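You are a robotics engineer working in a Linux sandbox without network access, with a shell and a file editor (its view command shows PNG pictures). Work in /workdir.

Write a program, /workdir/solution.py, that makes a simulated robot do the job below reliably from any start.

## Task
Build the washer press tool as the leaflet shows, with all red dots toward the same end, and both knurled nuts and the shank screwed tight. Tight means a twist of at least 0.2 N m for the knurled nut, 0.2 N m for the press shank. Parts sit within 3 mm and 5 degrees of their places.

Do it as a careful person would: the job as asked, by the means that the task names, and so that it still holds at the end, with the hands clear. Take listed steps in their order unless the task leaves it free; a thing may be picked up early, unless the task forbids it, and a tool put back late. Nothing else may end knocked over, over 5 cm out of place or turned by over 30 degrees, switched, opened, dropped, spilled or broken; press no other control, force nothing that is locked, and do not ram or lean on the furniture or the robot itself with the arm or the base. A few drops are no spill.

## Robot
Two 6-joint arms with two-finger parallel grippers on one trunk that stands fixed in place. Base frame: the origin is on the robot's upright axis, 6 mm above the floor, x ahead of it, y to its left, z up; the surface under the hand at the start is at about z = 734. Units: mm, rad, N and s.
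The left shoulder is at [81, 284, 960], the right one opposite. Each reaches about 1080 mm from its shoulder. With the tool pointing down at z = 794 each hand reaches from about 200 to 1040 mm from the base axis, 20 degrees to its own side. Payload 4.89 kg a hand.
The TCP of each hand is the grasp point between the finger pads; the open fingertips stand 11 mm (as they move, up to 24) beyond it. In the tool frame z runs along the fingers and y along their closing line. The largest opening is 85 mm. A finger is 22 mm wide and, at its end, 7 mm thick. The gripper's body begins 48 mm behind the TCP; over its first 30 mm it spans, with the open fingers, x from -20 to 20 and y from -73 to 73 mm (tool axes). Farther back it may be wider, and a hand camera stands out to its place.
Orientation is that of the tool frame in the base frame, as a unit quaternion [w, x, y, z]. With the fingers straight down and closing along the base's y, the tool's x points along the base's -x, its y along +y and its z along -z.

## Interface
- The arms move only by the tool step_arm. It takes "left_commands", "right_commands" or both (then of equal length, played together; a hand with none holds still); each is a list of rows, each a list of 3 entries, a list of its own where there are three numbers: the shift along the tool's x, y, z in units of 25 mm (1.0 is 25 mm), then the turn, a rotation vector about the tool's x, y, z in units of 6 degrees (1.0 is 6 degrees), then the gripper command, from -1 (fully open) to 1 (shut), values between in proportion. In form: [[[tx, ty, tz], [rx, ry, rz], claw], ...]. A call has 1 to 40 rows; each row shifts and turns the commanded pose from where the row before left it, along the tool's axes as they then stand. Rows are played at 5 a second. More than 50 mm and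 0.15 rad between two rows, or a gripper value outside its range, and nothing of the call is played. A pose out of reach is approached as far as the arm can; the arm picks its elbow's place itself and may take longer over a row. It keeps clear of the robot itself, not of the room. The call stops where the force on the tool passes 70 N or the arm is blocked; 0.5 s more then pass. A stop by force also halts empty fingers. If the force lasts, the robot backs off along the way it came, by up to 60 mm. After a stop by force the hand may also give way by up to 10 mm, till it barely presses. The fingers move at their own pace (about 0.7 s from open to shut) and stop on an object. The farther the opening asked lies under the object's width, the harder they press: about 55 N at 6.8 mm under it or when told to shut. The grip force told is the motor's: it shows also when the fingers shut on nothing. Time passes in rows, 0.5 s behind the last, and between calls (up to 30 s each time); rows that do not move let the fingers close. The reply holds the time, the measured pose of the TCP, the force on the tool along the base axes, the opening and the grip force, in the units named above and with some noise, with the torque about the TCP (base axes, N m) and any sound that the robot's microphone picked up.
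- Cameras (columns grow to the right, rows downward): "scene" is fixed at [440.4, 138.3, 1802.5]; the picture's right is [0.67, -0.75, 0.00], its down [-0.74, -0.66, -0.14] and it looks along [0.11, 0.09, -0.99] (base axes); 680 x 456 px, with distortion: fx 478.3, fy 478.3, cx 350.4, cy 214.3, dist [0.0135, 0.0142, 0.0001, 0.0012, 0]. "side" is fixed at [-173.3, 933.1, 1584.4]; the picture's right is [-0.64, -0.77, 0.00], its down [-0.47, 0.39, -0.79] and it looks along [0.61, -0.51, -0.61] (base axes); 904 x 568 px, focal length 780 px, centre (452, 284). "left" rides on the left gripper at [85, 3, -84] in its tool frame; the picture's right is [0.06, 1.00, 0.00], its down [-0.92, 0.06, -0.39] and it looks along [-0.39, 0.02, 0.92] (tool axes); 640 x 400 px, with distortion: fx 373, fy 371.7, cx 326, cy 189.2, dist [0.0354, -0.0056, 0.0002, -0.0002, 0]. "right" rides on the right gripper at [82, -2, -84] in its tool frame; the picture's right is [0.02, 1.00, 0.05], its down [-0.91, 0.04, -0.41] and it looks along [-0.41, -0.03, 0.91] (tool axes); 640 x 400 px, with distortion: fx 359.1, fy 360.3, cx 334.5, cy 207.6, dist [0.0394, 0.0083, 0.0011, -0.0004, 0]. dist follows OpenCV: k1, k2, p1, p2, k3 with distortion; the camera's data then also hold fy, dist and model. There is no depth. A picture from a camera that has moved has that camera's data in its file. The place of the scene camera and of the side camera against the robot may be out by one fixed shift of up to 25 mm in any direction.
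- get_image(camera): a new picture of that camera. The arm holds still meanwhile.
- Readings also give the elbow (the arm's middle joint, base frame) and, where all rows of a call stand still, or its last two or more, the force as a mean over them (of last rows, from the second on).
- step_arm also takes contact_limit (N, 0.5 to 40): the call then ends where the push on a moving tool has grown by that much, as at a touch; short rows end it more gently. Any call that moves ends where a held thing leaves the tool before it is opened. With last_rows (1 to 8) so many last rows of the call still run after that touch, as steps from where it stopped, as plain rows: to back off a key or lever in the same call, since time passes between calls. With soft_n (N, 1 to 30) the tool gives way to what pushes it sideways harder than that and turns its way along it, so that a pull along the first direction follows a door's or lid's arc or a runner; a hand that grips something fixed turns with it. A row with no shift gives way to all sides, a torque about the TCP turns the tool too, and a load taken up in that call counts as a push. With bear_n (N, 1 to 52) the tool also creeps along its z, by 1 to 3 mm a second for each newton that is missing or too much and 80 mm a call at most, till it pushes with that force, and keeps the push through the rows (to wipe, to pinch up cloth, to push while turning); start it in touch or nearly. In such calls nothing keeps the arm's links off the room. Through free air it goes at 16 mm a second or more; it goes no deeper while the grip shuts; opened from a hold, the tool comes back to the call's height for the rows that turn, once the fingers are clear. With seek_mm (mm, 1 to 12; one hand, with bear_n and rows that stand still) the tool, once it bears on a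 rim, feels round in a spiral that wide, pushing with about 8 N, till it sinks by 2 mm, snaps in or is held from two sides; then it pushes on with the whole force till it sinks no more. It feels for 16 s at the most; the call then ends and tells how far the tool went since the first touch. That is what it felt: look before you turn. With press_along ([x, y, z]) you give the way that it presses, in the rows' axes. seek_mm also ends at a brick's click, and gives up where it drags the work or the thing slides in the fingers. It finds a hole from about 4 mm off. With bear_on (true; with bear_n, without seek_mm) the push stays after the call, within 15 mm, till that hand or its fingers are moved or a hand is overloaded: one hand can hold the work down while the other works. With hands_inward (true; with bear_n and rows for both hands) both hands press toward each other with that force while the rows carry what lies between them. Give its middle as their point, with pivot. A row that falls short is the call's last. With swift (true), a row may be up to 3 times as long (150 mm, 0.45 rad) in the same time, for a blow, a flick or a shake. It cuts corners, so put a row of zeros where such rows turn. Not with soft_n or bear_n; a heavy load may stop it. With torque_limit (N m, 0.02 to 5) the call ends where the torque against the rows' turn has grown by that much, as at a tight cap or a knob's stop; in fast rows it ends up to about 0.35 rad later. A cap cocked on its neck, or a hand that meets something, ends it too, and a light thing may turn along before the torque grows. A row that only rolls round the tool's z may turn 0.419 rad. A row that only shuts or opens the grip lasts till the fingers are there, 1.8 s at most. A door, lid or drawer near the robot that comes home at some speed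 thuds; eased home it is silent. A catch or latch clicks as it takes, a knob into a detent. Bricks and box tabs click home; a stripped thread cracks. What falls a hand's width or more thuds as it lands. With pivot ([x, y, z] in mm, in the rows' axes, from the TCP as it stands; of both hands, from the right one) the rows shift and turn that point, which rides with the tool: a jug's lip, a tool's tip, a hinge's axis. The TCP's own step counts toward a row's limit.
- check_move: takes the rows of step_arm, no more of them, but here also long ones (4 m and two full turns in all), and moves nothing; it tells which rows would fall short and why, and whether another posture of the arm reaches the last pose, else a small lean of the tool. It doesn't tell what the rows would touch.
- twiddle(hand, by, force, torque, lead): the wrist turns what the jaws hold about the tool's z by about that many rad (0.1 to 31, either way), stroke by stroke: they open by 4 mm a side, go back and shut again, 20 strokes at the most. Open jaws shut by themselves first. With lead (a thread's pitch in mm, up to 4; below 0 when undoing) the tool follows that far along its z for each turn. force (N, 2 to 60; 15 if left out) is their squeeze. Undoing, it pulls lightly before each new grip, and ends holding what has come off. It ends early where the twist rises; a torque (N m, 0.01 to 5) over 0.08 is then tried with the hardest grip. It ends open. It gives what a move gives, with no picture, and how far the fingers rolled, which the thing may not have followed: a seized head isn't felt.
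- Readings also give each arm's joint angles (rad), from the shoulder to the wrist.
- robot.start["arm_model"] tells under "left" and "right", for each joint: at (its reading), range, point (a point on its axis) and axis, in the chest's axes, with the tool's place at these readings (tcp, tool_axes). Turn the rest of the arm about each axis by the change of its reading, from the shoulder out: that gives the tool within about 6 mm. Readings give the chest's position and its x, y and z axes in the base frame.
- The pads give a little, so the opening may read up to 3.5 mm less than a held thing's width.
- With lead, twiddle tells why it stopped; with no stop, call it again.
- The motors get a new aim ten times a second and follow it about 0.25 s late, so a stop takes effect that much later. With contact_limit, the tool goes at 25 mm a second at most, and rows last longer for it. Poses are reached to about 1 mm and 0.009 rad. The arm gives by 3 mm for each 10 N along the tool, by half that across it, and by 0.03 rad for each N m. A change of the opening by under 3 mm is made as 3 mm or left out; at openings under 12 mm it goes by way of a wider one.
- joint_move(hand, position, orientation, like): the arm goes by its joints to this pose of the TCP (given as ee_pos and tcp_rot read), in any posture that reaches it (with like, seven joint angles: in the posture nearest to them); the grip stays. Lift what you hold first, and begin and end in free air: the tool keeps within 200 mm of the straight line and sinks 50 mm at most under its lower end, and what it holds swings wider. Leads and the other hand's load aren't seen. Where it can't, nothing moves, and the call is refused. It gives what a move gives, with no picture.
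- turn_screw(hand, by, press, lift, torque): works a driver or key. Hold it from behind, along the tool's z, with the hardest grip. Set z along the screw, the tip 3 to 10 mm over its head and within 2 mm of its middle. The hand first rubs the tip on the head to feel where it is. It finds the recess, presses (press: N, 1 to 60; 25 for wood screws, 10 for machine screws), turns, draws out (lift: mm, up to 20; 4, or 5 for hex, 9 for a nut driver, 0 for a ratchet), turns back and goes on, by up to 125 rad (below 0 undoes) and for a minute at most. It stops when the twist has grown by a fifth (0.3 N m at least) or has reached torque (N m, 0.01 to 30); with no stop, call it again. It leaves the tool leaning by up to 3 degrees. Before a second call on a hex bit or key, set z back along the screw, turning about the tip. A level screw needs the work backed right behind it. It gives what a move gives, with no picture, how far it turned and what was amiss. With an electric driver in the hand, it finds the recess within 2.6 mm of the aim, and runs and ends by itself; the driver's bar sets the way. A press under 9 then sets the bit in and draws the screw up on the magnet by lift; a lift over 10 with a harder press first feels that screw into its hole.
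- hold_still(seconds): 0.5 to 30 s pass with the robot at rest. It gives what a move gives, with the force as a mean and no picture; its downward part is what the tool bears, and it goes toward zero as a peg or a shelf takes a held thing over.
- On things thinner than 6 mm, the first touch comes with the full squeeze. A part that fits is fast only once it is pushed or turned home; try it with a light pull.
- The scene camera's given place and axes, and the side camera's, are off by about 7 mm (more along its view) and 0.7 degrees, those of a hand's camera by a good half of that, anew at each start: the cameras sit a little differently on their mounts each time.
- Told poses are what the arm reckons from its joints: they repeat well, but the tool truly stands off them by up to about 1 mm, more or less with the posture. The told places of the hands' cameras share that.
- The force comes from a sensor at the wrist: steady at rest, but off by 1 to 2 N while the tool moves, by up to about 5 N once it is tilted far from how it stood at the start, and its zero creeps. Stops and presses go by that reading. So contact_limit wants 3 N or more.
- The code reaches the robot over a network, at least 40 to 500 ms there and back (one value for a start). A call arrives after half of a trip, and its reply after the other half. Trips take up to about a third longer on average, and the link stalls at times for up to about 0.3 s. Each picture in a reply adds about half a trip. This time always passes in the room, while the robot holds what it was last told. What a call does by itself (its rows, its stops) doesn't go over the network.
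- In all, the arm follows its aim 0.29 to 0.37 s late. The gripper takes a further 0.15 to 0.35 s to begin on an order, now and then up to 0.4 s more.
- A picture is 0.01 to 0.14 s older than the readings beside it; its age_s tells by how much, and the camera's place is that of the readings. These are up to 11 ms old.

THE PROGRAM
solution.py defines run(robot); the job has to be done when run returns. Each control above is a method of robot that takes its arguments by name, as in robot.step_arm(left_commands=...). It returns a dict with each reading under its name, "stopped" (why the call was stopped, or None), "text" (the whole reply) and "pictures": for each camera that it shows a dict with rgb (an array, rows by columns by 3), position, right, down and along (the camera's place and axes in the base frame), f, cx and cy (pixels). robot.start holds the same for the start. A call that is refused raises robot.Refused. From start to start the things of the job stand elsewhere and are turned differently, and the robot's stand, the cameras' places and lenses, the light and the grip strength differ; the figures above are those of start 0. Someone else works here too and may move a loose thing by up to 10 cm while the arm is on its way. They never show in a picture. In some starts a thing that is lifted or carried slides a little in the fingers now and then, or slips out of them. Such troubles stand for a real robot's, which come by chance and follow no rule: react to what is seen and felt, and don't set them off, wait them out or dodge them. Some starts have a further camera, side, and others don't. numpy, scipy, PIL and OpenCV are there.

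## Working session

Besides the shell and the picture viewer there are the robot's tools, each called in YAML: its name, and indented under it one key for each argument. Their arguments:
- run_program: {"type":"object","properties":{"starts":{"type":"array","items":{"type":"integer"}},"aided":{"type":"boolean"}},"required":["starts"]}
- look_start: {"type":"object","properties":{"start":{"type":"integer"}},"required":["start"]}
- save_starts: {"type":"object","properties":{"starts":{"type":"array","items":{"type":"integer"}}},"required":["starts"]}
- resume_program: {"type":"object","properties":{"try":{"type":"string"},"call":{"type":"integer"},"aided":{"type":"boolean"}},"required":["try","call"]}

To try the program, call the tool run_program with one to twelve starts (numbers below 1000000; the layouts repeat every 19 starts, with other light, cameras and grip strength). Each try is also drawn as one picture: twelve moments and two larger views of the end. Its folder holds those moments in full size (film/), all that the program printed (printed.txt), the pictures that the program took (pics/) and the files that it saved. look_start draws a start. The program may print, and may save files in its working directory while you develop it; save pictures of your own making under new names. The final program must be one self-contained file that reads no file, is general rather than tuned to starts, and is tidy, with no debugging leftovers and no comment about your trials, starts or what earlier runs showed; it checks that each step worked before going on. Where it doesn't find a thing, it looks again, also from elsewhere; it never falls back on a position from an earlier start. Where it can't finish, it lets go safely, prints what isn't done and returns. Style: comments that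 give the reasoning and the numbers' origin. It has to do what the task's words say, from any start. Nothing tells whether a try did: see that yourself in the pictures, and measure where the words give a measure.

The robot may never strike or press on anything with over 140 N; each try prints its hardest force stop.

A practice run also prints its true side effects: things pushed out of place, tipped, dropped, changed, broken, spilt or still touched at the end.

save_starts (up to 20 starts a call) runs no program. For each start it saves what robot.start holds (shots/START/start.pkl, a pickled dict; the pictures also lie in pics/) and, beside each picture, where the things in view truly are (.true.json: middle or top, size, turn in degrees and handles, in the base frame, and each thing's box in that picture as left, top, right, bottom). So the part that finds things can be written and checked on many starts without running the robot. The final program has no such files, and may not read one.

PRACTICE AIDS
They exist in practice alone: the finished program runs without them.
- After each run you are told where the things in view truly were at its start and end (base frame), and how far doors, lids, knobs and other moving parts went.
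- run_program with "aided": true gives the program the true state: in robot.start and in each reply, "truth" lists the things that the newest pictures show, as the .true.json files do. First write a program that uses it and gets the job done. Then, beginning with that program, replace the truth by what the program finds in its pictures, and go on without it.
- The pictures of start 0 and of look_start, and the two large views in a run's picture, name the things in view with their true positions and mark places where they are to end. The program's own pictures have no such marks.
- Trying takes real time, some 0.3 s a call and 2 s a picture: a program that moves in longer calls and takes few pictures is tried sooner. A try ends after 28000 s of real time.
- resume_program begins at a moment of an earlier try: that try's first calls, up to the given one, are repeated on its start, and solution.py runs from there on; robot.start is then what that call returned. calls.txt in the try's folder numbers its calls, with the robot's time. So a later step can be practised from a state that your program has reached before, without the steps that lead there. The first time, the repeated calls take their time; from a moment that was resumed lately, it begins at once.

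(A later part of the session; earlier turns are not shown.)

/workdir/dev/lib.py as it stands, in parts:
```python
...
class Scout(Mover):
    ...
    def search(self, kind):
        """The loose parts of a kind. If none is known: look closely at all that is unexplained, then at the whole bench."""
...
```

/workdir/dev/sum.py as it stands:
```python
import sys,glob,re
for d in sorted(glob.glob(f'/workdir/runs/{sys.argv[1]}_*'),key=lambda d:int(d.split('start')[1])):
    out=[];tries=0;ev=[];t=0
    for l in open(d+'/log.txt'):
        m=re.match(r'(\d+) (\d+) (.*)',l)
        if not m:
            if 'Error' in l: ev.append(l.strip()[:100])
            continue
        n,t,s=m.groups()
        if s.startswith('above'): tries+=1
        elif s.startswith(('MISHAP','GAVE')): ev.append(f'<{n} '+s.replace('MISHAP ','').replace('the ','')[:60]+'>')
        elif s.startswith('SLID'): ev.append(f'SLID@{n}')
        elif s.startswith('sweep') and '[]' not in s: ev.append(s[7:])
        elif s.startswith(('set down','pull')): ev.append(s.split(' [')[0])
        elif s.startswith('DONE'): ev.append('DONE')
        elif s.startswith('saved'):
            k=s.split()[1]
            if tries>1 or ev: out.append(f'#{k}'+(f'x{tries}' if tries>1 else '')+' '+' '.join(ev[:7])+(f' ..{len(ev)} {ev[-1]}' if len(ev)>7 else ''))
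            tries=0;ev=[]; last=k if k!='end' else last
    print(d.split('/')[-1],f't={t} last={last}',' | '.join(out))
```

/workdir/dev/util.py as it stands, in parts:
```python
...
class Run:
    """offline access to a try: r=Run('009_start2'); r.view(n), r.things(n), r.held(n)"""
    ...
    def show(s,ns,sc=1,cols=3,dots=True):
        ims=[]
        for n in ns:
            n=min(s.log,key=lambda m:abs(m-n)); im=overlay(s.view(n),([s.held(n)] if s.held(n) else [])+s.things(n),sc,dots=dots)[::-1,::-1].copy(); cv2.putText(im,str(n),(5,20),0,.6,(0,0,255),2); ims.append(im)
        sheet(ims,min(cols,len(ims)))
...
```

run_program:
  starts: [44,49,50,57,58,59,60,66,67,71,73,75]

```text
start 44: the program ran to its end; ended at 2198 s after 839 calls; force stops 0; side effects: none; picture: runs/021_start44/film.png
truly, at the start (base frame, mm): press tool bolster middle [694.0, -106.0, 771.0], turned -77.0 degrees; die plate middle [738.0, 210.0, 766.0], turned -12.0 degrees; stripper plate middle [738.0, 97.0, 764.0], turned -94.0 degrees; punch plate middle [872.0, 75.0, 770.0], turned 87.0 degrees; backing plate middle [634.0, 222.0, 759.0], turned -117.0 degrees; locating dowel middle [540.0, -273.0, 775.0], turned 40.0 degrees; small die ring middle [634.0, -321.0, 759.0], turned -26.0 degrees; strip guide middle [668.0, 108.0, 763.0], turned -119.0 degrees; guide pillar middle [725.0, -354.0, 808.0], turned -12.0 degrees; urethane spring middle [778.0, -447.0, 770.0], turned 75.0 degrees; small punch middle [609.0, -500.0, 784.0], turned 136.0 degrees; locating dowel middle [498.0, -332.0, 775.0], turned 179.0 degrees; large die ring middle [534.0, -243.0, 746.0], turned 151.0 degrees; strip guide middle [619.0, 111.0, 763.0], turned -94.0 degrees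; guide pillar middle [710.0, -416.0, 808.0], turned 147.0 degrees; urethane spring middle [634.0, -385.0, 783.0], turned 141.0 degrees
truly, at the end (base frame, mm): press tool bolster middle [694.0, -106.0, 771.0], turned -78.0 degrees; die plate middle [694.0, -106.0, 769.0], turned -78.0 degrees; stripper plate middle [694.0, -106.0, 790.0], turned -78.0 degrees; punch plate middle [694.0, -106.0, 846.0], turned -78.0 degrees; backing plate middle [694.0, -106.0, 851.0], turned -78.0 degrees; locating dowel middle [721.0, -135.0, 773.0], turned 52.0 degrees; small die ring middle [690.0, -88.0, 769.0], turned -59.0 degrees; strip guide middle [714.0, -102.0, 780.0], turned -78.0 degrees; guide pillar middle [680.0, -42.0, 800.0], turned 20.0 degrees; urethane spring middle [679.0, -41.0, 793.0], turned 78.0 degrees; small punch middle [690.0, -88.0, 819.0], turned -100.0 degrees; locating dowel middle [667.0, -77.0, 773.0], turned -160.0 degrees; large die ring middle [698.0, -124.0, 769.0], turned 90.0 degrees; strip guide middle [674.0, -111.0, 780.0], turned -78.0 degrees; guide pillar middle [708.0, -171.0, 800.0], turned 169.0 degrees; urethane spring middle [708.0, -171.0, 793.0], turned 147.0 degrees
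done []

start 49: the program ran to its end; ended at 1864 s after 687 calls; force stops 0; side effects: none; picture: runs/021_start49/film.png
truly, at the start (base frame, mm): press tool bolster middle [662.0, -76.0, 781.0], turned -106.0 degrees; die plate middle [667.0, 223.0, 775.0], turned -105.0 degrees; stripper plate middle [640.0, 119.0, 773.0], turned -105.0 degrees; punch plate middle [821.0, 195.0, 777.0], turned -94.0 degrees; backing plate middle [535.0, -22.0, 758.0], turned 24.0 degrees; locating dowel middle [479.0, -364.0, 786.0], turned -142.0 degrees; small die ring middle [686.0, -263.0, 757.0], turned -57.0 degrees; strip guide middle [574.0, 130.0, 772.0], turned 90.0 degrees; guide pillar middle [704.0, -357.0, 819.0], turned 100.0 degrees; urethane spring middle [837.0, -42.0, 780.0], turned 129.0 degrees; small punch middle [612.0, -518.0, 794.0], turned -113.0 degrees; locating dowel middle [465.0, -397.0, 786.0], turned 107.0 degrees; large die ring middle [811.0, -512.0, 757.0], turned 99.0 degrees; strip guide middle [529.0, 137.0, 772.0], turned -90.0 degrees; guide pillar middle [706.0, -421.0, 819.0], turned -65.0 degrees; urethane spring middle [657.0, -412.0, 793.0], turned -91.0 degrees
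truly, at the end (base frame, mm): press tool bolster middle [657.0, -76.0, 781.0], turned -110.0 degrees; die plate middle [658.0, -76.0, 779.0], turned -110.0 degrees; stripper plate middle [657.0, -76.0, 800.0], turned -110.0 degrees; punch plate middle [658.0, -76.0, 857.0], turned -111.0 degrees; backing plate middle [658.0, -76.0, 861.0], turned -111.0 degrees; locating dowel middle [665.0, -115.0, 784.0], turned -122.0 degrees; small die ring middle [664.0, -58.0, 779.0], turned -74.0 degrees; strip guide middle [638.0, -68.0, 791.0], turned 69.0 degrees; guide pillar middle [681.0, -13.0, 811.0], turned 137.0 degrees; urethane spring middle [681.0, -13.0, 803.0], turned 169.0 degrees; small punch middle [665.0, -58.0, 829.0], turned -21.0 degrees; locating dowel middle [650.0, -36.0, 784.0], turned 147.0 degrees; large die ring middle [651.0, -93.0, 779.0], turned 98.0 degrees; strip guide middle [677.0, -83.0, 791.0], turned -110.0 degrees; guide pillar middle [634.0, -138.0, 811.0], turned -43.0 degrees; urethane spring middle [634.0, -138.0, 803.0], turned -122.0 degrees
done []

start 50: the program ran to its end; ended at 2062 s after 692 calls; force stops 0; side effects: none; picture: runs/021_start50/film.png
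truly, at the start (base frame, mm): press tool bolster middle [712.0, 147.0, 765.0], turned -70.0 degrees; die plate middle [696.0, 478.0, 763.0], turned -82.0 degrees; stripper plate middle [711.0, 362.0, 762.0], turned -82.0 degrees; punch plate middle [869.0, 494.0, 763.0], turned -108.0 degrees; backing plate middle [571.0, 216.0, 744.0], turned 31.0 degrees; locating dowel middle [619.0, -66.0, 769.0], turned -111.0 degrees; small die ring middle [566.0, -34.0, 743.0], turned -178.0 degrees; strip guide middle [640.0, 358.0, 761.0], turned -82.0 degrees; guide pillar middle [789.0, -40.0, 799.0], turned 104.0 degrees; urethane spring middle [625.0, -310.0, 764.0], turned 111.0 degrees; small punch middle [773.0, -217.0, 777.0], turned 99.0 degrees; locating dowel middle [634.0, -138.0, 769.0], turned -135.0 degrees; large die ring middle [607.0, 126.0, 743.0], turned 82.0 degrees; strip guide middle [589.0, 351.0, 761.0], turned -82.0 degrees; guide pillar middle [807.0, -90.0, 799.0], turned -19.0 degrees; urethane spring middle [761.0, -125.0, 776.0], turned 106.0 degrees
truly, at the end (base frame, mm): press tool bolster middle [716.0, 149.0, 765.0], turned -73.0 degrees; die plate middle [716.0, 149.0, 763.0], turned -73.0 degrees; stripper plate middle [716.0, 149.0, 782.0], turned -73.0 degrees; punch plate middle [715.0, 149.0, 833.0], turned -74.0 degrees; backing plate middle [715.0, 149.0, 838.0], turned -74.0 degrees; locating dowel middle [743.0, 125.0, 767.0], turned -103.0 degrees; small die ring middle [711.0, 165.0, 763.0], turned 171.0 degrees; strip guide middle [734.0, 154.0, 774.0], turned -73.0 degrees; guide pillar middle [732.0, 92.0, 792.0], turned 107.0 degrees; urethane spring middle [733.0, 92.0, 785.0], turned 109.0 degrees; small punch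 middle [710.0, 165.0, 809.0], turned -164.0 degrees; locating dowel middle [689.0, 173.0, 767.0], turned -118.0 degrees; large die ring middle [721.0, 133.0, 763.0], turned 67.0 degrees; strip guide middle [698.0, 143.0, 774.0], turned -73.0 degrees; guide pillar middle [698.0, 207.0, 792.0], turned 12.0 degrees; urethane spring middle [698.0, 207.0, 785.0], turned 131.0 degrees
done []

start 57: the program ran to its end; ended at 1832 s after 750 calls; force stops 0; side effects: none; picture: runs/021_start57/film.png
truly, at the start (base frame, mm): press tool bolster middle [648.0, 178.0, 765.0], turned -94.0 degrees; die plate middle [569.0, 524.0, 762.0], turned -43.0 degrees; stripper plate middle [653.0, 446.0, 760.0], turned 50.0 degrees; punch plate middle [712.0, 583.0, 763.0], turned 131.0 degrees; backing plate middle [442.0, 466.0, 754.0], turned 137.0 degrees; locating dowel middle [592.0, -17.0, 770.0], turned -148.0 degrees; small die ring middle [569.0, -4.0, 753.0], turned 141.0 degrees; strip guide middle [604.0, 401.0, 759.0], turned -43.0 degrees; guide pillar middle [795.0, 27.0, 803.0], turned 144.0 degrees; urethane spring middle [547.0, 209.0, 765.0], turned 67.0 degrees; small punch middle [732.0, -125.0, 778.0], turned 85.0 degrees; locating dowel middle [578.0, -43.0, 770.0], turned 171.0 degrees; large die ring middle [532.0, 75.0, 741.0], turned -24.0 degrees; strip guide middle [571.0, 366.0, 759.0], turned -43.0 degrees; guide pillar middle [804.0, -13.0, 803.0], turned -23.0 degrees; urethane spring middle [746.0, -34.0, 777.0], turned -145.0 degrees
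truly, at the end (base frame, mm): press tool bolster middle [648.0, 178.0, 765.0], turned -94.0 degrees; die plate middle [648.0, 178.0, 764.0], turned -94.0 degrees; stripper plate middle [648.0, 178.0, 784.0], turned -94.0 degrees; punch plate middle [648.0, 178.0, 841.0], turned -94.0 degrees; backing plate middle [648.0, 179.0, 845.0], turned -94.0 degrees; locating dowel middle [630.0, 214.0, 768.0], turned -121.0 degrees; small die ring middle [649.0, 196.0, 764.0], turned -163.0 degrees; strip guide middle [628.0, 180.0, 775.0], turned -94.0 degrees; guide pillar middle [653.0, 244.0, 795.0], turned 156.0 degrees; urethane spring middle [642.0, 112.0, 787.0], turned 51.0 degrees; small punch middle [649.0, 197.0, 813.0], turned 157.0 degrees; locating dowel middle [666.0, 143.0, 768.0], turned -173.0 degrees; large die ring middle [647.0, 160.0, 764.0], turned -10.0 degrees; strip guide middle [669.0, 177.0, 775.0], turned -94.0 degrees; guide pillar middle [643.0, 112.0, 795.0], turned -4.0 degrees; urethane spring middle [654.0, 244.0, 787.0], turned -150.0 degrees
done []

start 58: the program ran to its end; ended at 2597 s after 1018 calls; force stops 0; side effects: press punch1 on the floor; picture: runs/021_start58/film.png
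truly, at the start (base frame, mm): press tool bolster middle [802.0, 0.0, 776.0], turned -72.0 degrees; die plate middle [798.0, 336.0, 771.0], turned -54.0 degrees; stripper plate middle [749.0, 234.0, 769.0], turned -120.0 degrees; punch plate middle [878.0, 259.0, 778.0], turned -105.0 degrees; backing plate middle [728.0, 419.0, 765.0], turned 105.0 degrees; locating dowel middle [682.0, -235.0, 781.0], turned -103.0 degrees; small die ring middle [630.0, -64.0, 752.0], turned -152.0 degrees; strip guide middle [689.0, 274.0, 768.0], turned -120.0 degrees; guide pillar middle [906.0, -247.0, 814.0], turned 33.0 degrees; urethane spring middle [783.0, -217.0, 788.0], turned 148.0 degrees; small punch middle [839.0, -413.0, 789.0], turned 93.0 degrees; locating dowel middle [684.0, -288.0, 781.0], turned -178.0 degrees; large die ring middle [941.0, -235.0, 764.0], turned 173.0 degrees; strip guide middle [645.0, 300.0, 768.0], turned -120.0 degrees; guide pillar middle [891.0, -296.0, 814.0], turned -37.0 degrees; urethane spring middle [819.0, -319.0, 788.0], turned 8.0 degrees
truly, at the end (base frame, mm): press tool bolster middle [802.0, 0.0, 776.0], turned -72.0 degrees; die plate middle [802.0, 0.0, 774.0], turned -72.0 degrees; stripper plate middle [802.0, 0.0, 795.0], turned -72.0 degrees; punch plate middle [802.0, 0.0, 851.0], turned -72.0 degrees; backing plate middle [728.0, 419.0, 765.0], turned 105.0 degrees; locating dowel middle [772.0, 26.0, 779.0], turned -106.0 degrees; strip guide middle [783.0, -7.0, 786.0], turned 108.0 degrees; guide pillar middle [782.0, 63.0, 805.0], turned 71.0 degrees; urethane spring middle [781.0, 63.0, 798.0], turned 136.0 degrees; small punch middle [839.0, -413.0, 789.0], turned 93.0 degrees; locating dowel middle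 [832.0, -26.0, 779.0], turned -160.0 degrees; large die ring middle [807.0, -18.0, 774.0], turned -174.0 degrees; strip guide middle [821.0, 6.0, 786.0], turned 108.0 degrees; guide pillar middle [823.0, -63.0, 805.0], turned -19.0 degrees; urethane spring middle [822.0, -63.0, 798.0], turned 17.0 degrees; large punch middle [415.0, -77.0, 14.0], turned -4.0 degrees
gave up no large punch is in sight

start 59: the program ran to its end; ended at 1863 s after 692 calls; force stops 0; side effects: none; picture: runs/021_start59/film.png
truly, at the start (base frame, mm): press tool bolster middle [737.0, -49.0, 773.0], turned -77.0 degrees; die plate middle [699.0, 278.0, 768.0], turned -94.0 degrees; stripper plate middle [692.0, 168.0, 766.0], turned -94.0 degrees; punch plate middle [867.0, 245.0, 770.0], turned 118.0 degrees; backing plate middle [562.0, 13.0, 749.0], turned -21.0 degrees; locating dowel middle [585.0, -246.0, 777.0], turned -110.0 degrees; small die ring middle [539.0, -378.0, 748.0], turned -177.0 degrees; strip guide middle [620.0, 177.0, 765.0], turned -94.0 degrees; guide pillar middle [819.0, -285.0, 810.0], turned -46.0 degrees; urethane spring middle [619.0, -432.0, 784.0], turned -166.0 degrees; small punch middle [729.0, -446.0, 785.0], turned 20.0 degrees; locating dowel middle [592.0, -285.0, 777.0], turned -80.0 degrees; large die ring middle [781.0, -439.0, 761.0], turned -40.0 degrees; strip guide middle [569.0, 180.0, 765.0], turned -94.0 degrees; guide pillar middle [794.0, -363.0, 810.0], turned 83.0 degrees; urethane spring middle [722.0, -335.0, 784.0], turned -30.0 degrees
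truly, at the end (base frame, mm): press tool bolster middle [736.0, -49.0, 773.0], turned -77.0 degrees; die plate middle [736.0, -49.0, 771.0], turned -77.0 degrees; stripper plate middle [737.0, -49.0, 792.0], turned -77.0 degrees; punch plate middle [736.0, -49.0, 848.0], turned -77.0 degrees; backing plate middle [736.0, -49.0, 852.0], turned -77.0 degrees; locating dowel middle [708.0, -21.0, 775.0], turned -97.0 degrees; small die ring middle [732.0, -31.0, 771.0], turned -152.0 degrees; strip guide middle [716.0, -54.0, 782.0], turned -77.0 degrees; guide pillar middle [751.0, -113.0, 802.0], turned -33.0 degrees; urethane spring middle [722.0, 15.0, 795.0], turned -152.0 degrees; small punch middle [732.0, -31.0, 820.0], turned 132.0 degrees; locating dowel middle [764.0, -78.0, 775.0], turned -68.0 degrees; large die ring middle [740.0, -67.0, 771.0], turned -47.0 degrees; strip guide middle [756.0, -44.0, 782.0], turned -77.0 degrees; guide pillar middle [721.0, 15.0, 802.0], turned 120.0 degrees; urethane spring middle [751.0, -113.0, 795.0], turned -37.0 degrees
done []

start 60: the program ran to its end; ended at 472 s after 263 calls; force stops 0; side effects: none; picture: runs/021_start60/film.png
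truly, at the start (base frame, mm): press tool bolster middle [691.0, 71.0, 761.0], turned -87.0 degrees; die plate middle [593.0, 350.0, 758.0], turned -84.0 degrees; stripper plate middle [604.0, 239.0, 756.0], turned -84.0 degrees; punch plate middle [720.0, 310.0, 764.0], turned 116.0 degrees; backing plate middle [541.0, 448.0, 739.0], turned 7.0 degrees; locating dowel middle [587.0, -205.0, 765.0], turned 171.0 degrees; small die ring middle [856.0, -128.0, 738.0], turned 123.0 degrees; strip guide middle [535.0, 237.0, 755.0], turned -84.0 degrees; guide pillar middle [755.0, -185.0, 796.0], turned -145.0 degrees; urethane spring middle [818.0, -75.0, 761.0], turned -78.0 degrees; small punch middle [759.0, -314.0, 773.0], turned -125.0 degrees; locating dowel middle [575.0, -261.0, 765.0], turned 145.0 degrees; large die ring middle [881.0, -275.0, 738.0], turned -12.0 degrees; strip guide middle [485.0, 233.0, 755.0], turned -84.0 degrees; guide pillar middle [805.0, -228.0, 796.0], turned 162.0 degrees; urethane spring middle [730.0, -236.0, 772.0], turned 169.0 degrees
truly, at the end (base frame, mm): press tool bolster middle [691.0, 71.0, 761.0], turned -87.0 degrees; die plate middle [593.0, 350.0, 758.0], turned -84.0 degrees; stripper plate middle [604.0, 239.0, 756.0], turned -84.0 degrees; punch plate middle [720.0, 310.0, 764.0], turned 116.0 degrees; backing plate middle [541.0, 448.0, 739.0], turned 7.0 degrees; locating dowel middle [711.0, 40.0, 763.0], turned -166.0 degrees; small die ring middle [856.0, -128.0, 738.0], turned 123.0 degrees; strip guide middle [535.0, 237.0, 755.0], turned -84.0 degrees; guide pillar middle [755.0, -185.0, 796.0], turned -145.0 degrees; urethane spring middle [818.0, -75.0, 761.0], turned -78.0 degrees; small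 punch middle [758.0, -313.0, 773.0], turned -124.0 degrees; locating dowel middle [575.0, -261.0, 765.0], turned 145.0 degrees; large die ring middle [881.0, -275.0, 738.0], turned -12.0 degrees; strip guide middle [485.0, 233.0, 755.0], turned -84.0 degrees; guide pillar middle [805.0, -228.0, 796.0], turned 162.0 degrees; urethane spring middle [730.0, -236.0, 772.0], turned 169.0 degrees
gave up the fingers closed to 12 mm, which is not the dowel's width

start 66: the program ran to its end; ended at 2036 s after 703 calls; force stops 0; side effects: none; picture: runs/021_start66/film.png
truly, at the start (base frame, mm): press tool bolster middle [733.0, -195.0, 776.0], turned -142.0 degrees; die plate middle [735.0, 70.0, 775.0], turned -61.0 degrees; stripper plate middle [755.0, 185.0, 773.0], turned 107.0 degrees; punch plate middle [891.0, 139.0, 777.0], turned 84.0 degrees; backing plate middle [575.0, -37.0, 755.0], turned 32.0 degrees; locating dowel middle [524.0, -404.0, 780.0], turned 111.0 degrees; small die ring middle [605.0, -181.0, 754.0], turned -118.0 degrees; strip guide middle [665.0, 84.0, 772.0], turned -104.0 degrees; guide pillar middle [696.0, -432.0, 810.0], turned 131.0 degrees; urethane spring middle [538.0, -610.0, 776.0], turned 107.0 degrees; small punch middle [647.0, -521.0, 788.0], turned -96.0 degrees; locating dowel middle [490.0, -438.0, 780.0], turned 176.0 degrees; large die ring middle [494.0, -664.0, 754.0], turned 94.0 degrees; strip guide middle [617.0, 96.0, 772.0], turned -104.0 degrees; guide pillar middle [685.0, -467.0, 810.0], turned -47.0 degrees; urethane spring middle [639.0, -442.0, 787.0], turned -90.0 degrees
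truly, at the end (base frame, mm): press tool bolster middle [730.0, -195.0, 776.0], turned -144.0 degrees; die plate middle [730.0, -195.0, 775.0], turned -144.0 degrees; stripper plate middle [730.0, -195.0, 793.0], turned -144.0 degrees; punch plate middle [730.0, -195.0, 845.0], turned -143.0 degrees; backing plate middle [730.0, -195.0, 849.0], turned -144.0 degrees; locating dowel middle [716.0, -228.0, 779.0], turned 127.0 degrees; small die ring middle [744.0, -185.0, 775.0], turned 172.0 degrees; strip guide middle [719.0, -179.0, 785.0], turned -144.0 degrees; guide pillar middle [682.0, -230.0, 803.0], turned 104.0 degrees; urethane spring middle [682.0, -231.0, 796.0], turned -173.0 degrees; small punch middle [744.0, -185.0, 820.0], turned -35.0 degrees; locating dowel middle [744.0, -161.0, 779.0], turned -157.0 degrees; large die ring middle [716.0, -205.0, 775.0], turned 81.0 degrees; strip guide middle [741.0, -210.0, 785.0], turned -144.0 degrees; guide pillar middle [779.0, -159.0, 803.0], turned -29.0 degrees; urethane spring middle [779.0, -159.0, 796.0], turned -35.0 degrees
done []

start 67: the program ran to its end; ended at 2248 s after 732 calls; force stops 0; side effects: none; picture: runs/021_start67/film.png
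truly, at the start (base frame, mm): press tool bolster middle [731.0, -59.0, 774.0], turned -120.0 degrees; die plate middle [717.0, 225.0, 770.0], turned -84.0 degrees; stripper plate middle [727.0, 118.0, 769.0], turned -84.0 degrees; punch plate middle [531.0, -50.0, 765.0], turned 65.0 degrees; backing plate middle [576.0, 336.0, 752.0], turned -108.0 degrees; locating dowel middle [511.0, -327.0, 778.0], turned 63.0 degrees; small die ring middle [479.0, -532.0, 752.0], turned 117.0 degrees; strip guide middle [657.0, 116.0, 768.0], turned -84.0 degrees; guide pillar middle [709.0, -311.0, 808.0], turned 130.0 degrees; urethane spring middle [645.0, -545.0, 773.0], turned -8.0 degrees; small punch middle [640.0, -479.0, 786.0], turned 111.0 degrees; locating dowel middle [502.0, -389.0, 778.0], turned 10.0 degrees; large die ring middle [780.0, -228.0, 752.0], turned -83.0 degrees; strip guide middle [612.0, 104.0, 768.0], turned 84.0 degrees; guide pillar middle [720.0, -387.0, 808.0], turned -14.0 degrees; urethane spring middle [666.0, -376.0, 785.0], turned -9.0 degrees
truly, at the end (base frame, mm): press tool bolster middle [731.0, -59.0, 774.0], turned -120.0 degrees; die plate middle [731.0, -59.0, 772.0], turned -120.0 degrees; stripper plate middle [731.0, -59.0, 791.0], turned -120.0 degrees; punch plate middle [731.0, -60.0, 843.0], turned -119.0 degrees; backing plate middle [731.0, -60.0, 847.0], turned -119.0 degrees; locating dowel middle [730.0, -23.0, 776.0], turned 92.0 degrees; small die ring middle [739.0, -44.0, 772.0], turned 108.0 degrees; strip guide middle [715.0, -50.0, 783.0], turned -120.0 degrees; guide pillar middle [761.0, -7.0, 801.0], turned 150.0 degrees; urethane spring middle [761.0, -7.0, 794.0], turned 80.0 degrees; small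 punch middle [739.0, -45.0, 818.0], turned -163.0 degrees; locating dowel middle [732.0, -96.0, 776.0], turned 33.0 degrees; large die ring middle [723.0, -74.0, 772.0], turned -104.0 degrees; strip guide middle [748.0, -68.0, 783.0], turned 61.0 degrees; guide pillar middle [701.0, -112.0, 801.0], turned 13.0 degrees; urethane spring middle [701.0, -112.0, 794.0], turned 54.0 degrees
done ['the nut could not be screwed tight']

start 71: the program ran to its end; ended at 2522 s after 893 calls; force stops 0; side effects: none; picture: runs/021_start71/film.png
truly, at the start (base frame, mm): press tool bolster middle [755.0, 135.0, 763.0], turned -81.0 degrees; die plate middle [700.0, 469.0, 758.0], turned -21.0 degrees; stripper plate middle [759.0, 367.0, 756.0], turned 161.0 degrees; punch plate middle [870.0, 186.0, 753.0], turned -88.0 degrees; backing plate middle [577.0, 500.0, 746.0], turned 168.0 degrees; locating dowel middle [650.0, -92.0, 767.0], turned 154.0 degrees; small die ring middle [635.0, -166.0, 751.0], turned 87.0 degrees; strip guide middle [685.0, 335.0, 755.0], turned -61.0 degrees; guide pillar middle [864.0, -73.0, 800.0], turned -11.0 degrees; urethane spring middle [625.0, -26.0, 762.0], turned -167.0 degrees; small punch middle [793.0, -229.0, 775.0], turned -98.0 degrees; locating dowel middle [659.0, -172.0, 767.0], turned 179.0 degrees; large die ring middle [844.0, -330.0, 738.0], turned 1.0 degrees; strip guide middle [640.0, 310.0, 755.0], turned -61.0 degrees; guide pillar middle [848.0, -169.0, 800.0], turned -38.0 degrees; urethane spring middle [771.0, -153.0, 774.0], turned 25.0 degrees
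truly, at the end (base frame, mm): press tool bolster middle [755.0, 137.0, 763.0], turned -82.0 degrees; die plate middle [755.0, 137.0, 761.0], turned -82.0 degrees; stripper plate middle [755.0, 137.0, 782.0], turned -82.0 degrees; punch plate middle [754.0, 137.0, 838.0], turned -82.0 degrees; backing plate middle [754.0, 137.0, 842.0], turned -83.0 degrees; locating dowel middle [780.0, 106.0, 765.0], turned 173.0 degrees; small die ring middle [752.0, 156.0, 761.0], turned 70.0 degrees; strip guide middle [734.0, 134.0, 772.0], turned -82.0 degrees; guide pillar middle [745.0, 202.0, 792.0], turned 8.0 degrees; urethane spring middle [764.0, 72.0, 785.0], turned -155.0 degrees; small punch middle [752.0, 156.0, 810.0], turned 5.0 degrees; locating dowel middle [730.0, 168.0, 765.0], turned -149.0 degrees; large die ring middle [757.0, 119.0, 761.0], turned 10.0 degrees; strip guide middle [776.0, 140.0, 772.0], turned -82.0 degrees; guide pillar middle [764.0, 72.0, 792.0], turned -15.0 degrees; urethane spring middle [745.0, 202.0, 785.0], turned 43.0 degrees
done []

start 73: the program ran to its end; ended at 1875 s after 752 calls; force stops 0; side effects: none; picture: runs/021_start73/film.png
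truly, at the start (base frame, mm): press tool bolster middle [858.0, 22.0, 766.0], turned -83.0 degrees; die plate middle [781.0, 353.0, 761.0], turned -88.0 degrees; stripper plate middle [786.0, 237.0, 759.0], turned -88.0 degrees; punch plate middle [939.0, 352.0, 764.0], turned -73.0 degrees; backing plate middle [659.0, 418.0, 751.0], turned 48.0 degrees; locating dowel middle [727.0, -214.0, 771.0], turned 153.0 degrees; small die ring middle [755.0, 32.0, 742.0], turned -147.0 degrees; strip guide middle [713.0, 256.0, 758.0], turned 89.0 degrees; guide pillar middle [958.0, -198.0, 803.0], turned -49.0 degrees; urethane spring middle [875.0, -414.0, 778.0], turned -170.0 degrees; small punch middle [902.0, -358.0, 779.0], turned 148.0 degrees; locating dowel middle [725.0, -282.0, 771.0], turned -158.0 degrees; large die ring middle [838.0, -404.0, 754.0], turned -156.0 degrees; strip guide middle [662.0, 238.0, 758.0], turned -88.0 degrees; guide pillar middle [971.0, -276.0, 803.0], turned -96.0 degrees; urethane spring middle [856.0, -298.0, 778.0], turned 163.0 degrees
truly, at the end (base frame, mm): press tool bolster middle [848.0, 26.0, 766.0], turned -76.0 degrees; die plate middle [847.0, 26.0, 764.0], turned -76.0 degrees; stripper plate middle [848.0, 27.0, 785.0], turned -76.0 degrees; punch plate middle [847.0, 27.0, 841.0], turned -75.0 degrees; backing plate middle [847.0, 27.0, 845.0], turned -75.0 degrees; locating dowel middle [819.0, 54.0, 769.0], turned 167.0 degrees; small die ring middle [843.0, 44.0, 764.0], turned -113.0 degrees; strip guide middle [828.0, 21.0, 776.0], turned 104.0 degrees; guide pillar middle [831.0, 90.0, 795.0], turned -30.0 degrees; urethane spring middle [831.0, 91.0, 788.0], turned -165.0 degrees; small punch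 middle [843.0, 45.0, 814.0], turned -121.0 degrees; locating dowel middle [876.0, -1.0, 769.0], turned -134.0 degrees; large die ring middle [852.0, 8.0, 764.0], turned -131.0 degrees; strip guide middle [867.0, 31.0, 776.0], turned -76.0 degrees; guide pillar middle [863.0, -37.0, 795.0], turned -76.0 degrees; urethane spring middle [863.0, -37.0, 788.0], turned 168.0 degrees
done []

start 75: the program ran to its end; ended at 1715 s after 707 calls; force stops 0; side effects: none; picture: runs/021_start75/film.png
truly, at the start (base frame, mm): press tool bolster middle [825.0, 23.0, 770.0], turned -68.0 degrees; die plate middle [837.0, 363.0, 764.0], turned -95.0 degrees; stripper plate middle [823.0, 251.0, 762.0], turned 83.0 degrees; punch plate middle [935.0, 326.0, 771.0], turned -80.0 degrees; backing plate middle [753.0, 400.0, 758.0], turned -154.0 degrees; locating dowel middle [697.0, -230.0, 774.0], turned -115.0 degrees; small die ring middle [928.0, -430.0, 745.0], turned -151.0 degrees; strip guide middle [762.0, 240.0, 761.0], turned -88.0 degrees; guide pillar middle [899.0, -230.0, 807.0], turned 11.0 degrees; urethane spring middle [952.0, -52.0, 769.0], turned 70.0 degrees; small punch middle [847.0, -338.0, 783.0], turned 11.0 degrees; locating dowel middle [691.0, -259.0, 774.0], turned -159.0 degrees; large die ring middle [831.0, -196.0, 758.0], turned 122.0 degrees; strip guide middle [714.0, 247.0, 761.0], turned 112.0 degrees; guide pillar middle [903.0, -302.0, 807.0], turned 134.0 degrees; urethane spring middle [865.0, -268.0, 782.0], turned 12.0 degrees
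truly, at the end (base frame, mm): press tool bolster middle [826.0, 23.0, 770.0], turned -68.0 degrees; die plate middle [825.0, 23.0, 768.0], turned -68.0 degrees; stripper plate middle [826.0, 23.0, 789.0], turned -68.0 degrees; punch plate middle [825.0, 24.0, 845.0], turned -67.0 degrees; backing plate middle [825.0, 24.0, 850.0], turned -67.0 degrees; locating dowel middle [858.0, -1.0, 772.0], turned -142.0 degrees; small die ring middle [818.0, 40.0, 768.0], turned -56.0 degrees; strip guide middle [807.0, 15.0, 779.0], turned -68.0 degrees; guide pillar middle [800.0, 84.0, 799.0], turned 34.0 degrees; urethane spring middle [800.0, 85.0, 792.0], turned 74.0 degrees; small punch middle [818.0, 41.0, 818.0], turned -57.0 degrees; locating dowel middle [794.0, 47.0, 772.0], turned 103.0 degrees; large die ring middle [832.0, 6.0, 768.0], turned 133.0 degrees; strip guide middle [844.0, 31.0, 779.0], turned 112.0 degrees; guide pillar middle [851.0, -38.0, 799.0], turned 148.0 degrees; urethane spring middle [850.0, -38.0, 792.0], turned 24.0 degrees
done []
```

```bash
cd /workdir; python3 dev/sum.py 021
```

```text
021_start44 t=2198 last=18 #s missing ['shank'] | #9 <373 nut has moved> <378 nut is no longer where it was> | #18 missing ['shank'] <756 left hand did not arrive: None> set down shank set down shank | #end DONE
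021_start49 t=1864 last=18 #18 set down shank <629 shank has moved> <635 shank is no longer where it was> | #end DONE
021_start50 t=2062 last=18 #9 <368 nut has moved> <373 nut is no longer where it was> | #18 set down shank | #end DONE
021_start57 t=1832 last=18 #8 <353 nut has moved> <358 nut is no longer where it was> | #9 set down nut | #18 set down shank SLID@725 | #end DONE
021_start58 t=2597 last=14 #3 set down pillar | #9 set down nut | #14 SLID@574 SLID@576 SLID@578 | #endx5 <601 large punch did not come along> <781 right hand did not arrive: stopped in row 20 (right hand): h> missing ['large punch'] <919 no large punch is in sight> missing ['large punch'] <1017 no large punch is in sight> <1017 no large punch is in sight> ..15 <1017 GAVE UP no large punch is in sight>
021_start59 t=1863 last=18 #9 set down nut | #18 set down shank | #end DONE
021_start60 t=472 last=0 #s missing ['small punch'] | #end <132 fingers closed to 12 mm, which is not dowel's width> <145 fingers closed to 12 mm, which is not dowel's width> <156 fingers closed to 12 mm, which is not dowel's width> <169 fingers closed to 12 mm, which is not dowel's width> <182 fingers closed to 12 mm, which is not dowel's width> <193 fingers closed to 12 mm, which is not dowel's width> <204 fingers closed to 12 mm, which is not dowel's width> ..13 <261 GAVE UP fingers closed to 12 mm, which is not dowel's width>
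021_start66 t=2036 last=18 #14x2  | #18 set down shank set down shank | #end DONE
021_start67 t=2248 last=18 #9 set down nut | #14 SLID@551 | #18 set down shank SLID@680 set down shank | #end DONE
021_start71 t=2522 last=18 #7 SLID@296 | #9 set down nut | #14x2  | #15 <567 left hand did not arrive: stopped in row 6 (left hand): held> set down large punch set down large punch | #17 SLID@801 | #18 set down shank set down shank | #end DONE
021_start73 t=1875 last=18 #0 pull | #7 <324 left hand did not arrive: stopped in row 9 (left hand): held> | #9 set down nut | #14 SLID@587 | #18 set down shank | #end DONE
021_start75 t=1715 last=18 #13 <491 spring has moved> <496 spring is no longer where it was> | #18 set down shank | #end DONE
```

```bash
cd /workdir; for d in runs/021_*; do echo -n "${d##*start}: "; grep "brace\|# twiddle" $d/log.txt | python3 -c "
import sys,re
for l in sys.stdin:
    if 'unbrace' in l: print('u'+re.findall(r'[-\d.]+',l)[-1],end=' || ')
    elif 'brace' in l: print('b'+re.findall(r'[-\d.]+',l)[7],end=' ')
    else: print('%.1f/%s'%(float(re.search(r'rolled: (\S+)',l)[1]),re.search(r'strokes: (\d+)',l)[1])+('T' if 'torque asked' in l else 'S' if 'stopped' in l else ''),end=' ')
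print()"; done; grep "brace\|twiddle" runs/021_start67/log.txt | cut -c1-330 | head -34 | sed "s/{'hand.*} |//"
```

```text
44: b28.5 16.1/6 15.7/6 4.4/4T 0.0/2T u28.6 || b30.9 16.1/6 15.7/6 3.9/4T 0.0/2T u33.2 || b29.1 16.1/6 5.3/4T 0.1/2T u28.9 || 
49: b29.5 16.1/6 15.7/6 0.0/2T u28. || b30.7 16.2/6 14.7/7T 0.0/2T u29.7 || b28.6 16.1/6 3.9/4T 0.0/2T u26. || 
50: b32.9 16.1/6 15.7/6 6.6/5T 0.0/2T u31.7 || b27.9 16.1/6 15.7/6 6.6/5T 0.0/2T u26.4 || b28. 16.2/6 10.7/6T 0.0/2T u27.7 || 
57: b30.7 16.1/6 14.7/7T 0.0/2T u30.7 || b28.2 16.2/6 14.7/7T 0.0/2T u28.1 || b31.8 16.1/6 11.6/6T 0.0/2T u31.5 || 
58: b27.5 16.2/6 15.5/6 3.2/4T 0.0/2T u29.3 || b30.9 16.1/6 15.7/6 2.2/3T 0.0/2T u30.3 || 
59: b28.3 16.1/6 13.4/7T 0.0/2T u28. || b28. 16.1/6 13.3/7T 0.0/2T u27.6 || b27.2 16.1/6 6.3/5T 0.0/2T u26.6 || 
60: 
66: b27.7 16.2/6 13.4/8T 6.7/6T 2.6/4S 2.5/6T 2.3/6T 9.1/9T u27.4 || b27.1 16.1/6 13.4/8T 0.8/2T u26.8 || b26.8 16.1/6 6.7/5T 0.1/2T u27.3 || 
67: b30.5 16.2/6 12.6/6 6.8/8 7.8/6 2.6/4T u28.9 || b32.6 16.2/6 12.5/6 1.3/3T 3.1/4T 3.1/4T 12.1/9 u31.7 || b-1.7 16.2/6 6.8/5T 0.4/2T u-1.3 || 
71: b30. 16.2/6 13.4/7T 0.0/2T u28.1 || b28.8 16.1/6 13.4/7T 0.0/2T u28.5 || b28.6 16.2/6 6.3/5T 0.0/2T u27.3 || 
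73: b28.6 16.1/6 15.7/6 1.8/3T 0.0/2T u28.5 || b28.6 16.1/6 15.7/6 1.8/4T 0.0/2T u30.1 || b28.8 16.2/6 10.7/6T 0.0/2T u28.4 || 
75: b28.2 16.2/6 15.7/6 2.5/3T 0.0/2T u27.4 || b27.7 16.1/6 15.7/6 1.4/3T 0.0/2T u28.8 || b30. 16.2/6 7.1/5T 0.0/2T u29.6 || 
355 744 brace [-76.06  48.55  29.63] [-7.   4.4 30.5] [ 0.1 -1.   0.3]
356 807   # twiddle  fingers rolled: 16.232 strokes: 6
356 807 twiddled [-0.61 -0.68  3.14] [ 0.3  -0.06] 31.2 5.84
358 871   # twiddle  fingers rolled: 12.566 strokes: 6
358 871 twiddled [-0.46 -1.11  0.44] [-0.43 -0.55] 31.2 2.61
360 937   # twiddle  fingers rolled: 6.842 strokes: 8
360 937 twiddled [-0.41 -1.28  0.04] [ 0.36 -0.06] 31.2 0.11
362 1000   # twiddle  fingers rolled: 7.819 strokes: 6
362 1000 twiddled [-0.08  0.5  -2.06] [ 0.04 -0.05] 30.8 -1.25
364 1030   # twiddle  fingers rolled: 2.618 strokes: 4 stopped: the twist at the wrist rose to the torque asked for
364 1030 twiddled [-0.35  0.3   0.34] [-0.05  0.07] 31.2 -2.81
364 1030 unbrace [-0.6  2.8 28.9]
418 1159 brace [ 74.6  -45.36  26.84] [-5.7  0.3 32.6] [-0.4  0.5  0.2]
419 1222   # twiddle  fingers rolled: 16.232 strokes: 6
419 1222 twiddled [ 0.69 -1.57  3.1 ] [0.37 0.61] 31.2 4.99
421 1286   # twiddle  fingers rolled: 12.549 strokes: 6
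421 1286 twiddled [-0.98 -0.39  0.62] [1.08 0.37] 31.2 1.77
423 1313   # twiddle  fingers rolled: 1.309 strokes: 3 stopped: the twist at the wrist rose to the torque asked for
423 1313 twiddled [-0.58  0.45  0.6 ] [1.09 0.53] 31.2 -0.73
425 1343   # twiddle  fingers rolled: 3.107 strokes: 4 stopped: the twist at the wrist rose to the torque asked for
425 1343 twiddled [-0.67  0.46 -0.1 ] [0.8 0.4] 31.2 -0.99
427 1373   # twiddle  fingers rolled: 3.107 strokes: 4 stopped: the twist at the wrist rose to the torque asked for
427 1373 twiddled [-0.8   0.62 -0.1 ] [0.6  0.58] 31.2 -1.61
429 1450   # twiddle  fingers rolled: 12.06 strokes: 9
429 1450 twiddled [-0.77 -0.39 -1.6 ] [0.28 0.6 ] 31.2 -2.23
429 1450 unbrace [-4.2  0.2 31.7]
718 2096 brace [ 78.75 -34.02  32.37] [ 4.1  5.1 -1.7] [0.9 0.2 0. ]
719 2158   # twiddle  the left forearm leant on something, up to 22 N hardest press of base, trunk or arm so far: 75 N stops so far: 2 fingers rolled: 16.232 strokes: 6
719 2158 twiddled [-0.08  0.05  3.65] [-0.04 -0.31] 35.3 5.05
721 2207   # twiddle  the left forearm leant on something, up to 20 N hardest press of base, trunk or arm so far: 75 N stops so far: 2 fingers rolled: 6.754 strokes: 5 stopped: the twist at the wrist rose to the torque asked for
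721 2207 twiddled [-0.07  0.67  0.05] [-0.44 -0.16] 35.3 1.17
723 2223   # twiddle  the left forearm leant on something, up to 20 N hardest press of base, trunk or arm so far: 75 N stops so far: 2 fingers rolled: 0.367 strokes: 2 stopped: the twist at the wrist rose to the torque asked for
723 2223 twiddled [0.69 0.21 0.05] [-0.66  0.13] 35.3 -0.44
723 2223 unbrace [ 3.6  4.9 -1.3]
```

```bash
cd /workdir; awk '/saved 13/{f=1} /sweep/{f=0} f' runs/021_start58/log.txt | cut -c1-200 | grep -v "bolster\|touch\|end \[\|load far" | head -70
```

```text
560 1502 saved 13 cpu 91.5 wall min 82.86
565 1518 measure punch plate [0.25 0.12 0.31] [0.78]
565 1518 take punch plate left cost 0.4 at [877.58 258.7  778.71] tilt 0.0 lean 0.0
568 1521 last look [0.01 0.48 0.17] 0.78
570 1526 gripped 0.14 [0.7 0.5 0.8]
571 1526 load [ 0.64 -0.13 24.16] [ 0.34 -0.99  0.  ] 0.68
574 1532 load now [ 0.01  0.09 -0.58] -0.04 0.21
574 1532 SLID
576 1536 load now [-0.01  0.24 -0.44] 0.04 0.22
576 1536 SLID
578 1539 load now [ 0.   -0.22  0.87] -0.04 0.25
578 1539 SLID
580 1544 above [ 0.29  0.16 37.09] entry 32.87 [ 1.1 -0.2 -4.6]
589 1564 measure punch plate [ 0.55  0.19 -0.44] [0.77 0.77 0.77 0.34 0.29 0.29 0.22 0.21 0.17]
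589 1564 SEATED punch plate [ 0.55  0.19 -0.44] [-0.   -0.   -0.08] 0.77
589 1564 saved 14 cpu 95.82 wall min 84.24
594 1581 measure large punch [ 0.05 -0.07  0.15] [0.65 0.4 ]
594 1581 take large punch right cost 2.85 at [ 977.29 -127.19  776.  ] tilt 0.0 lean 15.0
597 1585 last look [-0.38 -0.13  0.09] 0.57
599 1591 gripped -0.37 [-0.5  0.2  1. ]
600 1591 load [14.43 -0.48 79.  ] [-0.47  0.1   0.12] 0.49
601 1593   # step_arm {'contact_limit': 25} | stopped in row 5 (right hand): the held thing left the tool; the commanded pose is now the measured one
601 1593 MISHAP the large punch did not come along
614 1615 measure shank [ 0.16  0.06 -0.05] [0.7  0.54 0.7  0.7  0.41 0.39 0.37 0.24 0.54]
614 1615 found large punch [ 977.41 -126.72  775.97] [-0. -0.  1.] 0.36
614 1615 searched near [ 977.91 -126.92  797.2 ] missing []
618 1624 measure large punch [ 0.14 -0.04 -0.42] [0.6  0.42]
618 1624 take large punch right cost 3.06 at [ 977.56 -126.76  775.56] tilt 0.0 lean 15.0
621 1629 last look [-0.25 -0.15  0.13] 0.56
623 1634 gripped 0.03 [-0.9  0.1  4. ]
624 1634 load [14.44 -0.08 80.08] [-1.04  0.33  0.28] 0.48
627 1641 load now [ 0.15 -0.   -0.  ] 0.24 0.63
643 1686 load now [-0.02 -0.49 -0.5 ] 0.18 0.63
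645 1689 above [-0.01  0.37 59.75] entry 56.49 [-0.9 -0.1  0.3]
647 1694 pushed [-0.14  0.35 55.68] [ 0.2  -0.08] [-0.5 -0.3 13.3]
648 1701 wiggled [ 0.04  0.38 55.66] [0.36 0.1 ] [-0.3  0.9 11.9]
653 1707 load now [ 0.06  0.   -0.37] 0.25 0.63
670 1753 load now [0.13 0.34 1.25] -0.32 0.52
673 1758 above [ 0.06 -0.99 60.46] entry 56.49 [-0.8 -0.2  0.8]
675 1763 pushed [ 0.11 -1.1  56.99] [ 0.49 -0.15] [ 0.  -1.3 12.7]
676 1769 wiggled [-0.01 -1.07 57.01] [ 0.5  -0.31] [ 0.  -0.8 11.7]
681 1775 load now [ 0.17 -0.35  1.26] -0.26 0.51
699 1822 load now [0.1  0.07 1.05] -0.28 0.51
702 1827 above [-0.2   0.29 60.2 ] entry 56.49 [-0.8  0.2  0.6]
704 1832 pushed [-0.25  0.94 56.82] [-0.1  -0.18] [-0.1 -1.5 13.3]
705 1839 wiggled [-0.06  0.62 56.83] [ 0.07 -0.33] [-0.4 -0.5 11.1]
710 1845 load now [-0.01 -0.2   0.92] -0.39 0.51
727 1891 load now [0.1  0.24 1.03] -0.27 0.48
730 1896 above [ 1.39  0.07 59.72] entry 56.49 [-0.6 -0.2  0.7]
732 1901 pushed [ 1.24 -0.1  56.59] [ 0.55 -0.48] [-0.1 -1.7 11.4]
733 1907 wiggled [ 1.2   0.12 56.59] [ 0.55 -0.48] [-0.7 -1.4 11.2]
738 1914 load now [0.19 0.06 1.29] -0.25 0.5
756 1961 load now [ 0.02 -0.    0.8 ] -0.29 0.5
759 1966 above [-0.86 -1.52 60.13] entry 56.49 [-0.5 -0.4 -0.2]
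761 1971 pushed [-0.34 -1.79 57.07] [ 0.52 -0.3 ] [ 0.2 -0.3 12.3]
762 1977 wiggled [-0.34 -1.56 56.95] [ 0.51 -0.14] [ 0.4 -1.3 10.9]
766 1982 load now [ 0.15 -0.17  0.99] -0.19 0.48
781 2026   # step_arm {} | heard: thud stopped in row 20 (right hand): the held thing left the tool; the commanded pose is now the measured one
781 2026 MISHAP the right hand did not arrive: stopped in row 20 (right hand): the held thing left the tool; the commanded pose is now the measured one
794 2049 searched near [782.97 -50.06 927.99] missing ['large punch']
802 2072 close look [ 593.47 -145.06  745.05] ['large punch']
812 2097 close look [809.47  12.44 800.02] ['large punch']
821 2127 close look [ 930.97 -239.56  757.38] ['large punch']
```

```bash
cd /workdir; grep "# twiddle" runs/021_start66/log.txt | sed -n 4p | cut -c1-500; grep "twiddled" runs/021_start66/log.txt | head -7; grep -h "leant" runs/021_*/log.txt runs/018_*/log.txt runs/015_*/log.txt | cut -c1-420 | head -3;  grep -c "leant" runs/021_*/log.txt runs/018_*/log.txt runs/015_*/log.txt | grep -v ":0"; awk '/saved 14/{f=1} /sweep/{f=0} f' runs/021_start58/log.txt | grep bolster | head -8; cd dev; cat > q.py <<'EOF'
from util import *
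r=Run('021_start58'); r.show([574,576,578,624,627,643],1,2)
EOF
OMP_NUM_THREADS=1 timeout 200 python3 q.py; ls ../runs/021_start67/film
```

```text
343 883   # twiddle {'hand': 'right', 'by': 31, 'lead': 1.25, 'torque': 0.4} | fingers rolled: 2.635 strokes: 4 stopped: it turns too hard, or the strokes slip, at about 0.38 N m
337 714 twiddled [ 0.04 -0.16  1.41] [-0.04  0.62] 31.2 6.31
339 797 twiddled [0.57 0.32 1.61] [-0.49  0.46] 30.4 3.08
341 850 twiddled [ 0.34 -1.07  1.21] [-0.34  0.53] 31.2 0.42
343 883 twiddled [ 0.45 -1.29 -0.39] [-0.16  0.54] 30.4 -0.91
345 929 twiddled [ 0.18 -1.    0.11] [-0.59  0.48] 31.7 -1.43
347 974 twiddled [ 0.13 -1.54 -0.29] [-0.82  0.07] 31.7 -1.92
349 1048 twiddled [ 0.02 -1.31 -0.78] [-1.29  0.11] 31.7 -2.38
717 2094   # step_arm {} | the left forearm leant on something, up to 77 N hardest press of base, trunk or arm so far: 75 N stops so far: 1 stopped in row 3 (left hand): the arm was blocked (forearm on something outside); the commanded pose is now the measured one
718 2096   # step_arm {} | the left forearm leant on something, up to 75 N hardest press of base, trunk or arm so far: 75 N stops so far: 2 stopped in row 3 (left hand): the arm was blocked (forearm on something outside); the commanded pose is now the measured one
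719 2158   # twiddle {'hand': 'right', 'by': 31, 'lead': 1.5, 'torque': 0.4} | the left forearm leant on something, up to 22 N hardest press of base, trunk or arm so far: 75 N stops so far: 2 fingers rolled: 16.232 strokes: 6
runs/021_start67/log.txt:5
614 1615 bolster [ 0.4   0.32 -1.33] 0.05 0.79
627 1641 bolster [ -7.76  13.89 -15.4 ] -0.03 0.67
640 1670 bolster [-0.49 -0.49  0.52] -0.03 0.75
643 1686 bolster [ -6.28  13.88 -14.61] -0.02 0.67
653 1707 bolster [-4.33  9.52 -9.38] -0.03 0.66
667 1738 bolster [ 0.06 -0.07  0.09] -0.03 0.74
670 1753 bolster [ -6.6   13.29 -14.23] 0.02 0.66
681 1775 bolster [ -5.09  11.23 -11.57] -0.02 0.66
00_0s.png
01_52s.png
02_107s.png
03_155s.png
04_292s.png
05_456s.png
06_705s.png
07_1000s.png
08_1288s.png
09_1526s.png
10_1879s.png
11_2248s.png
```

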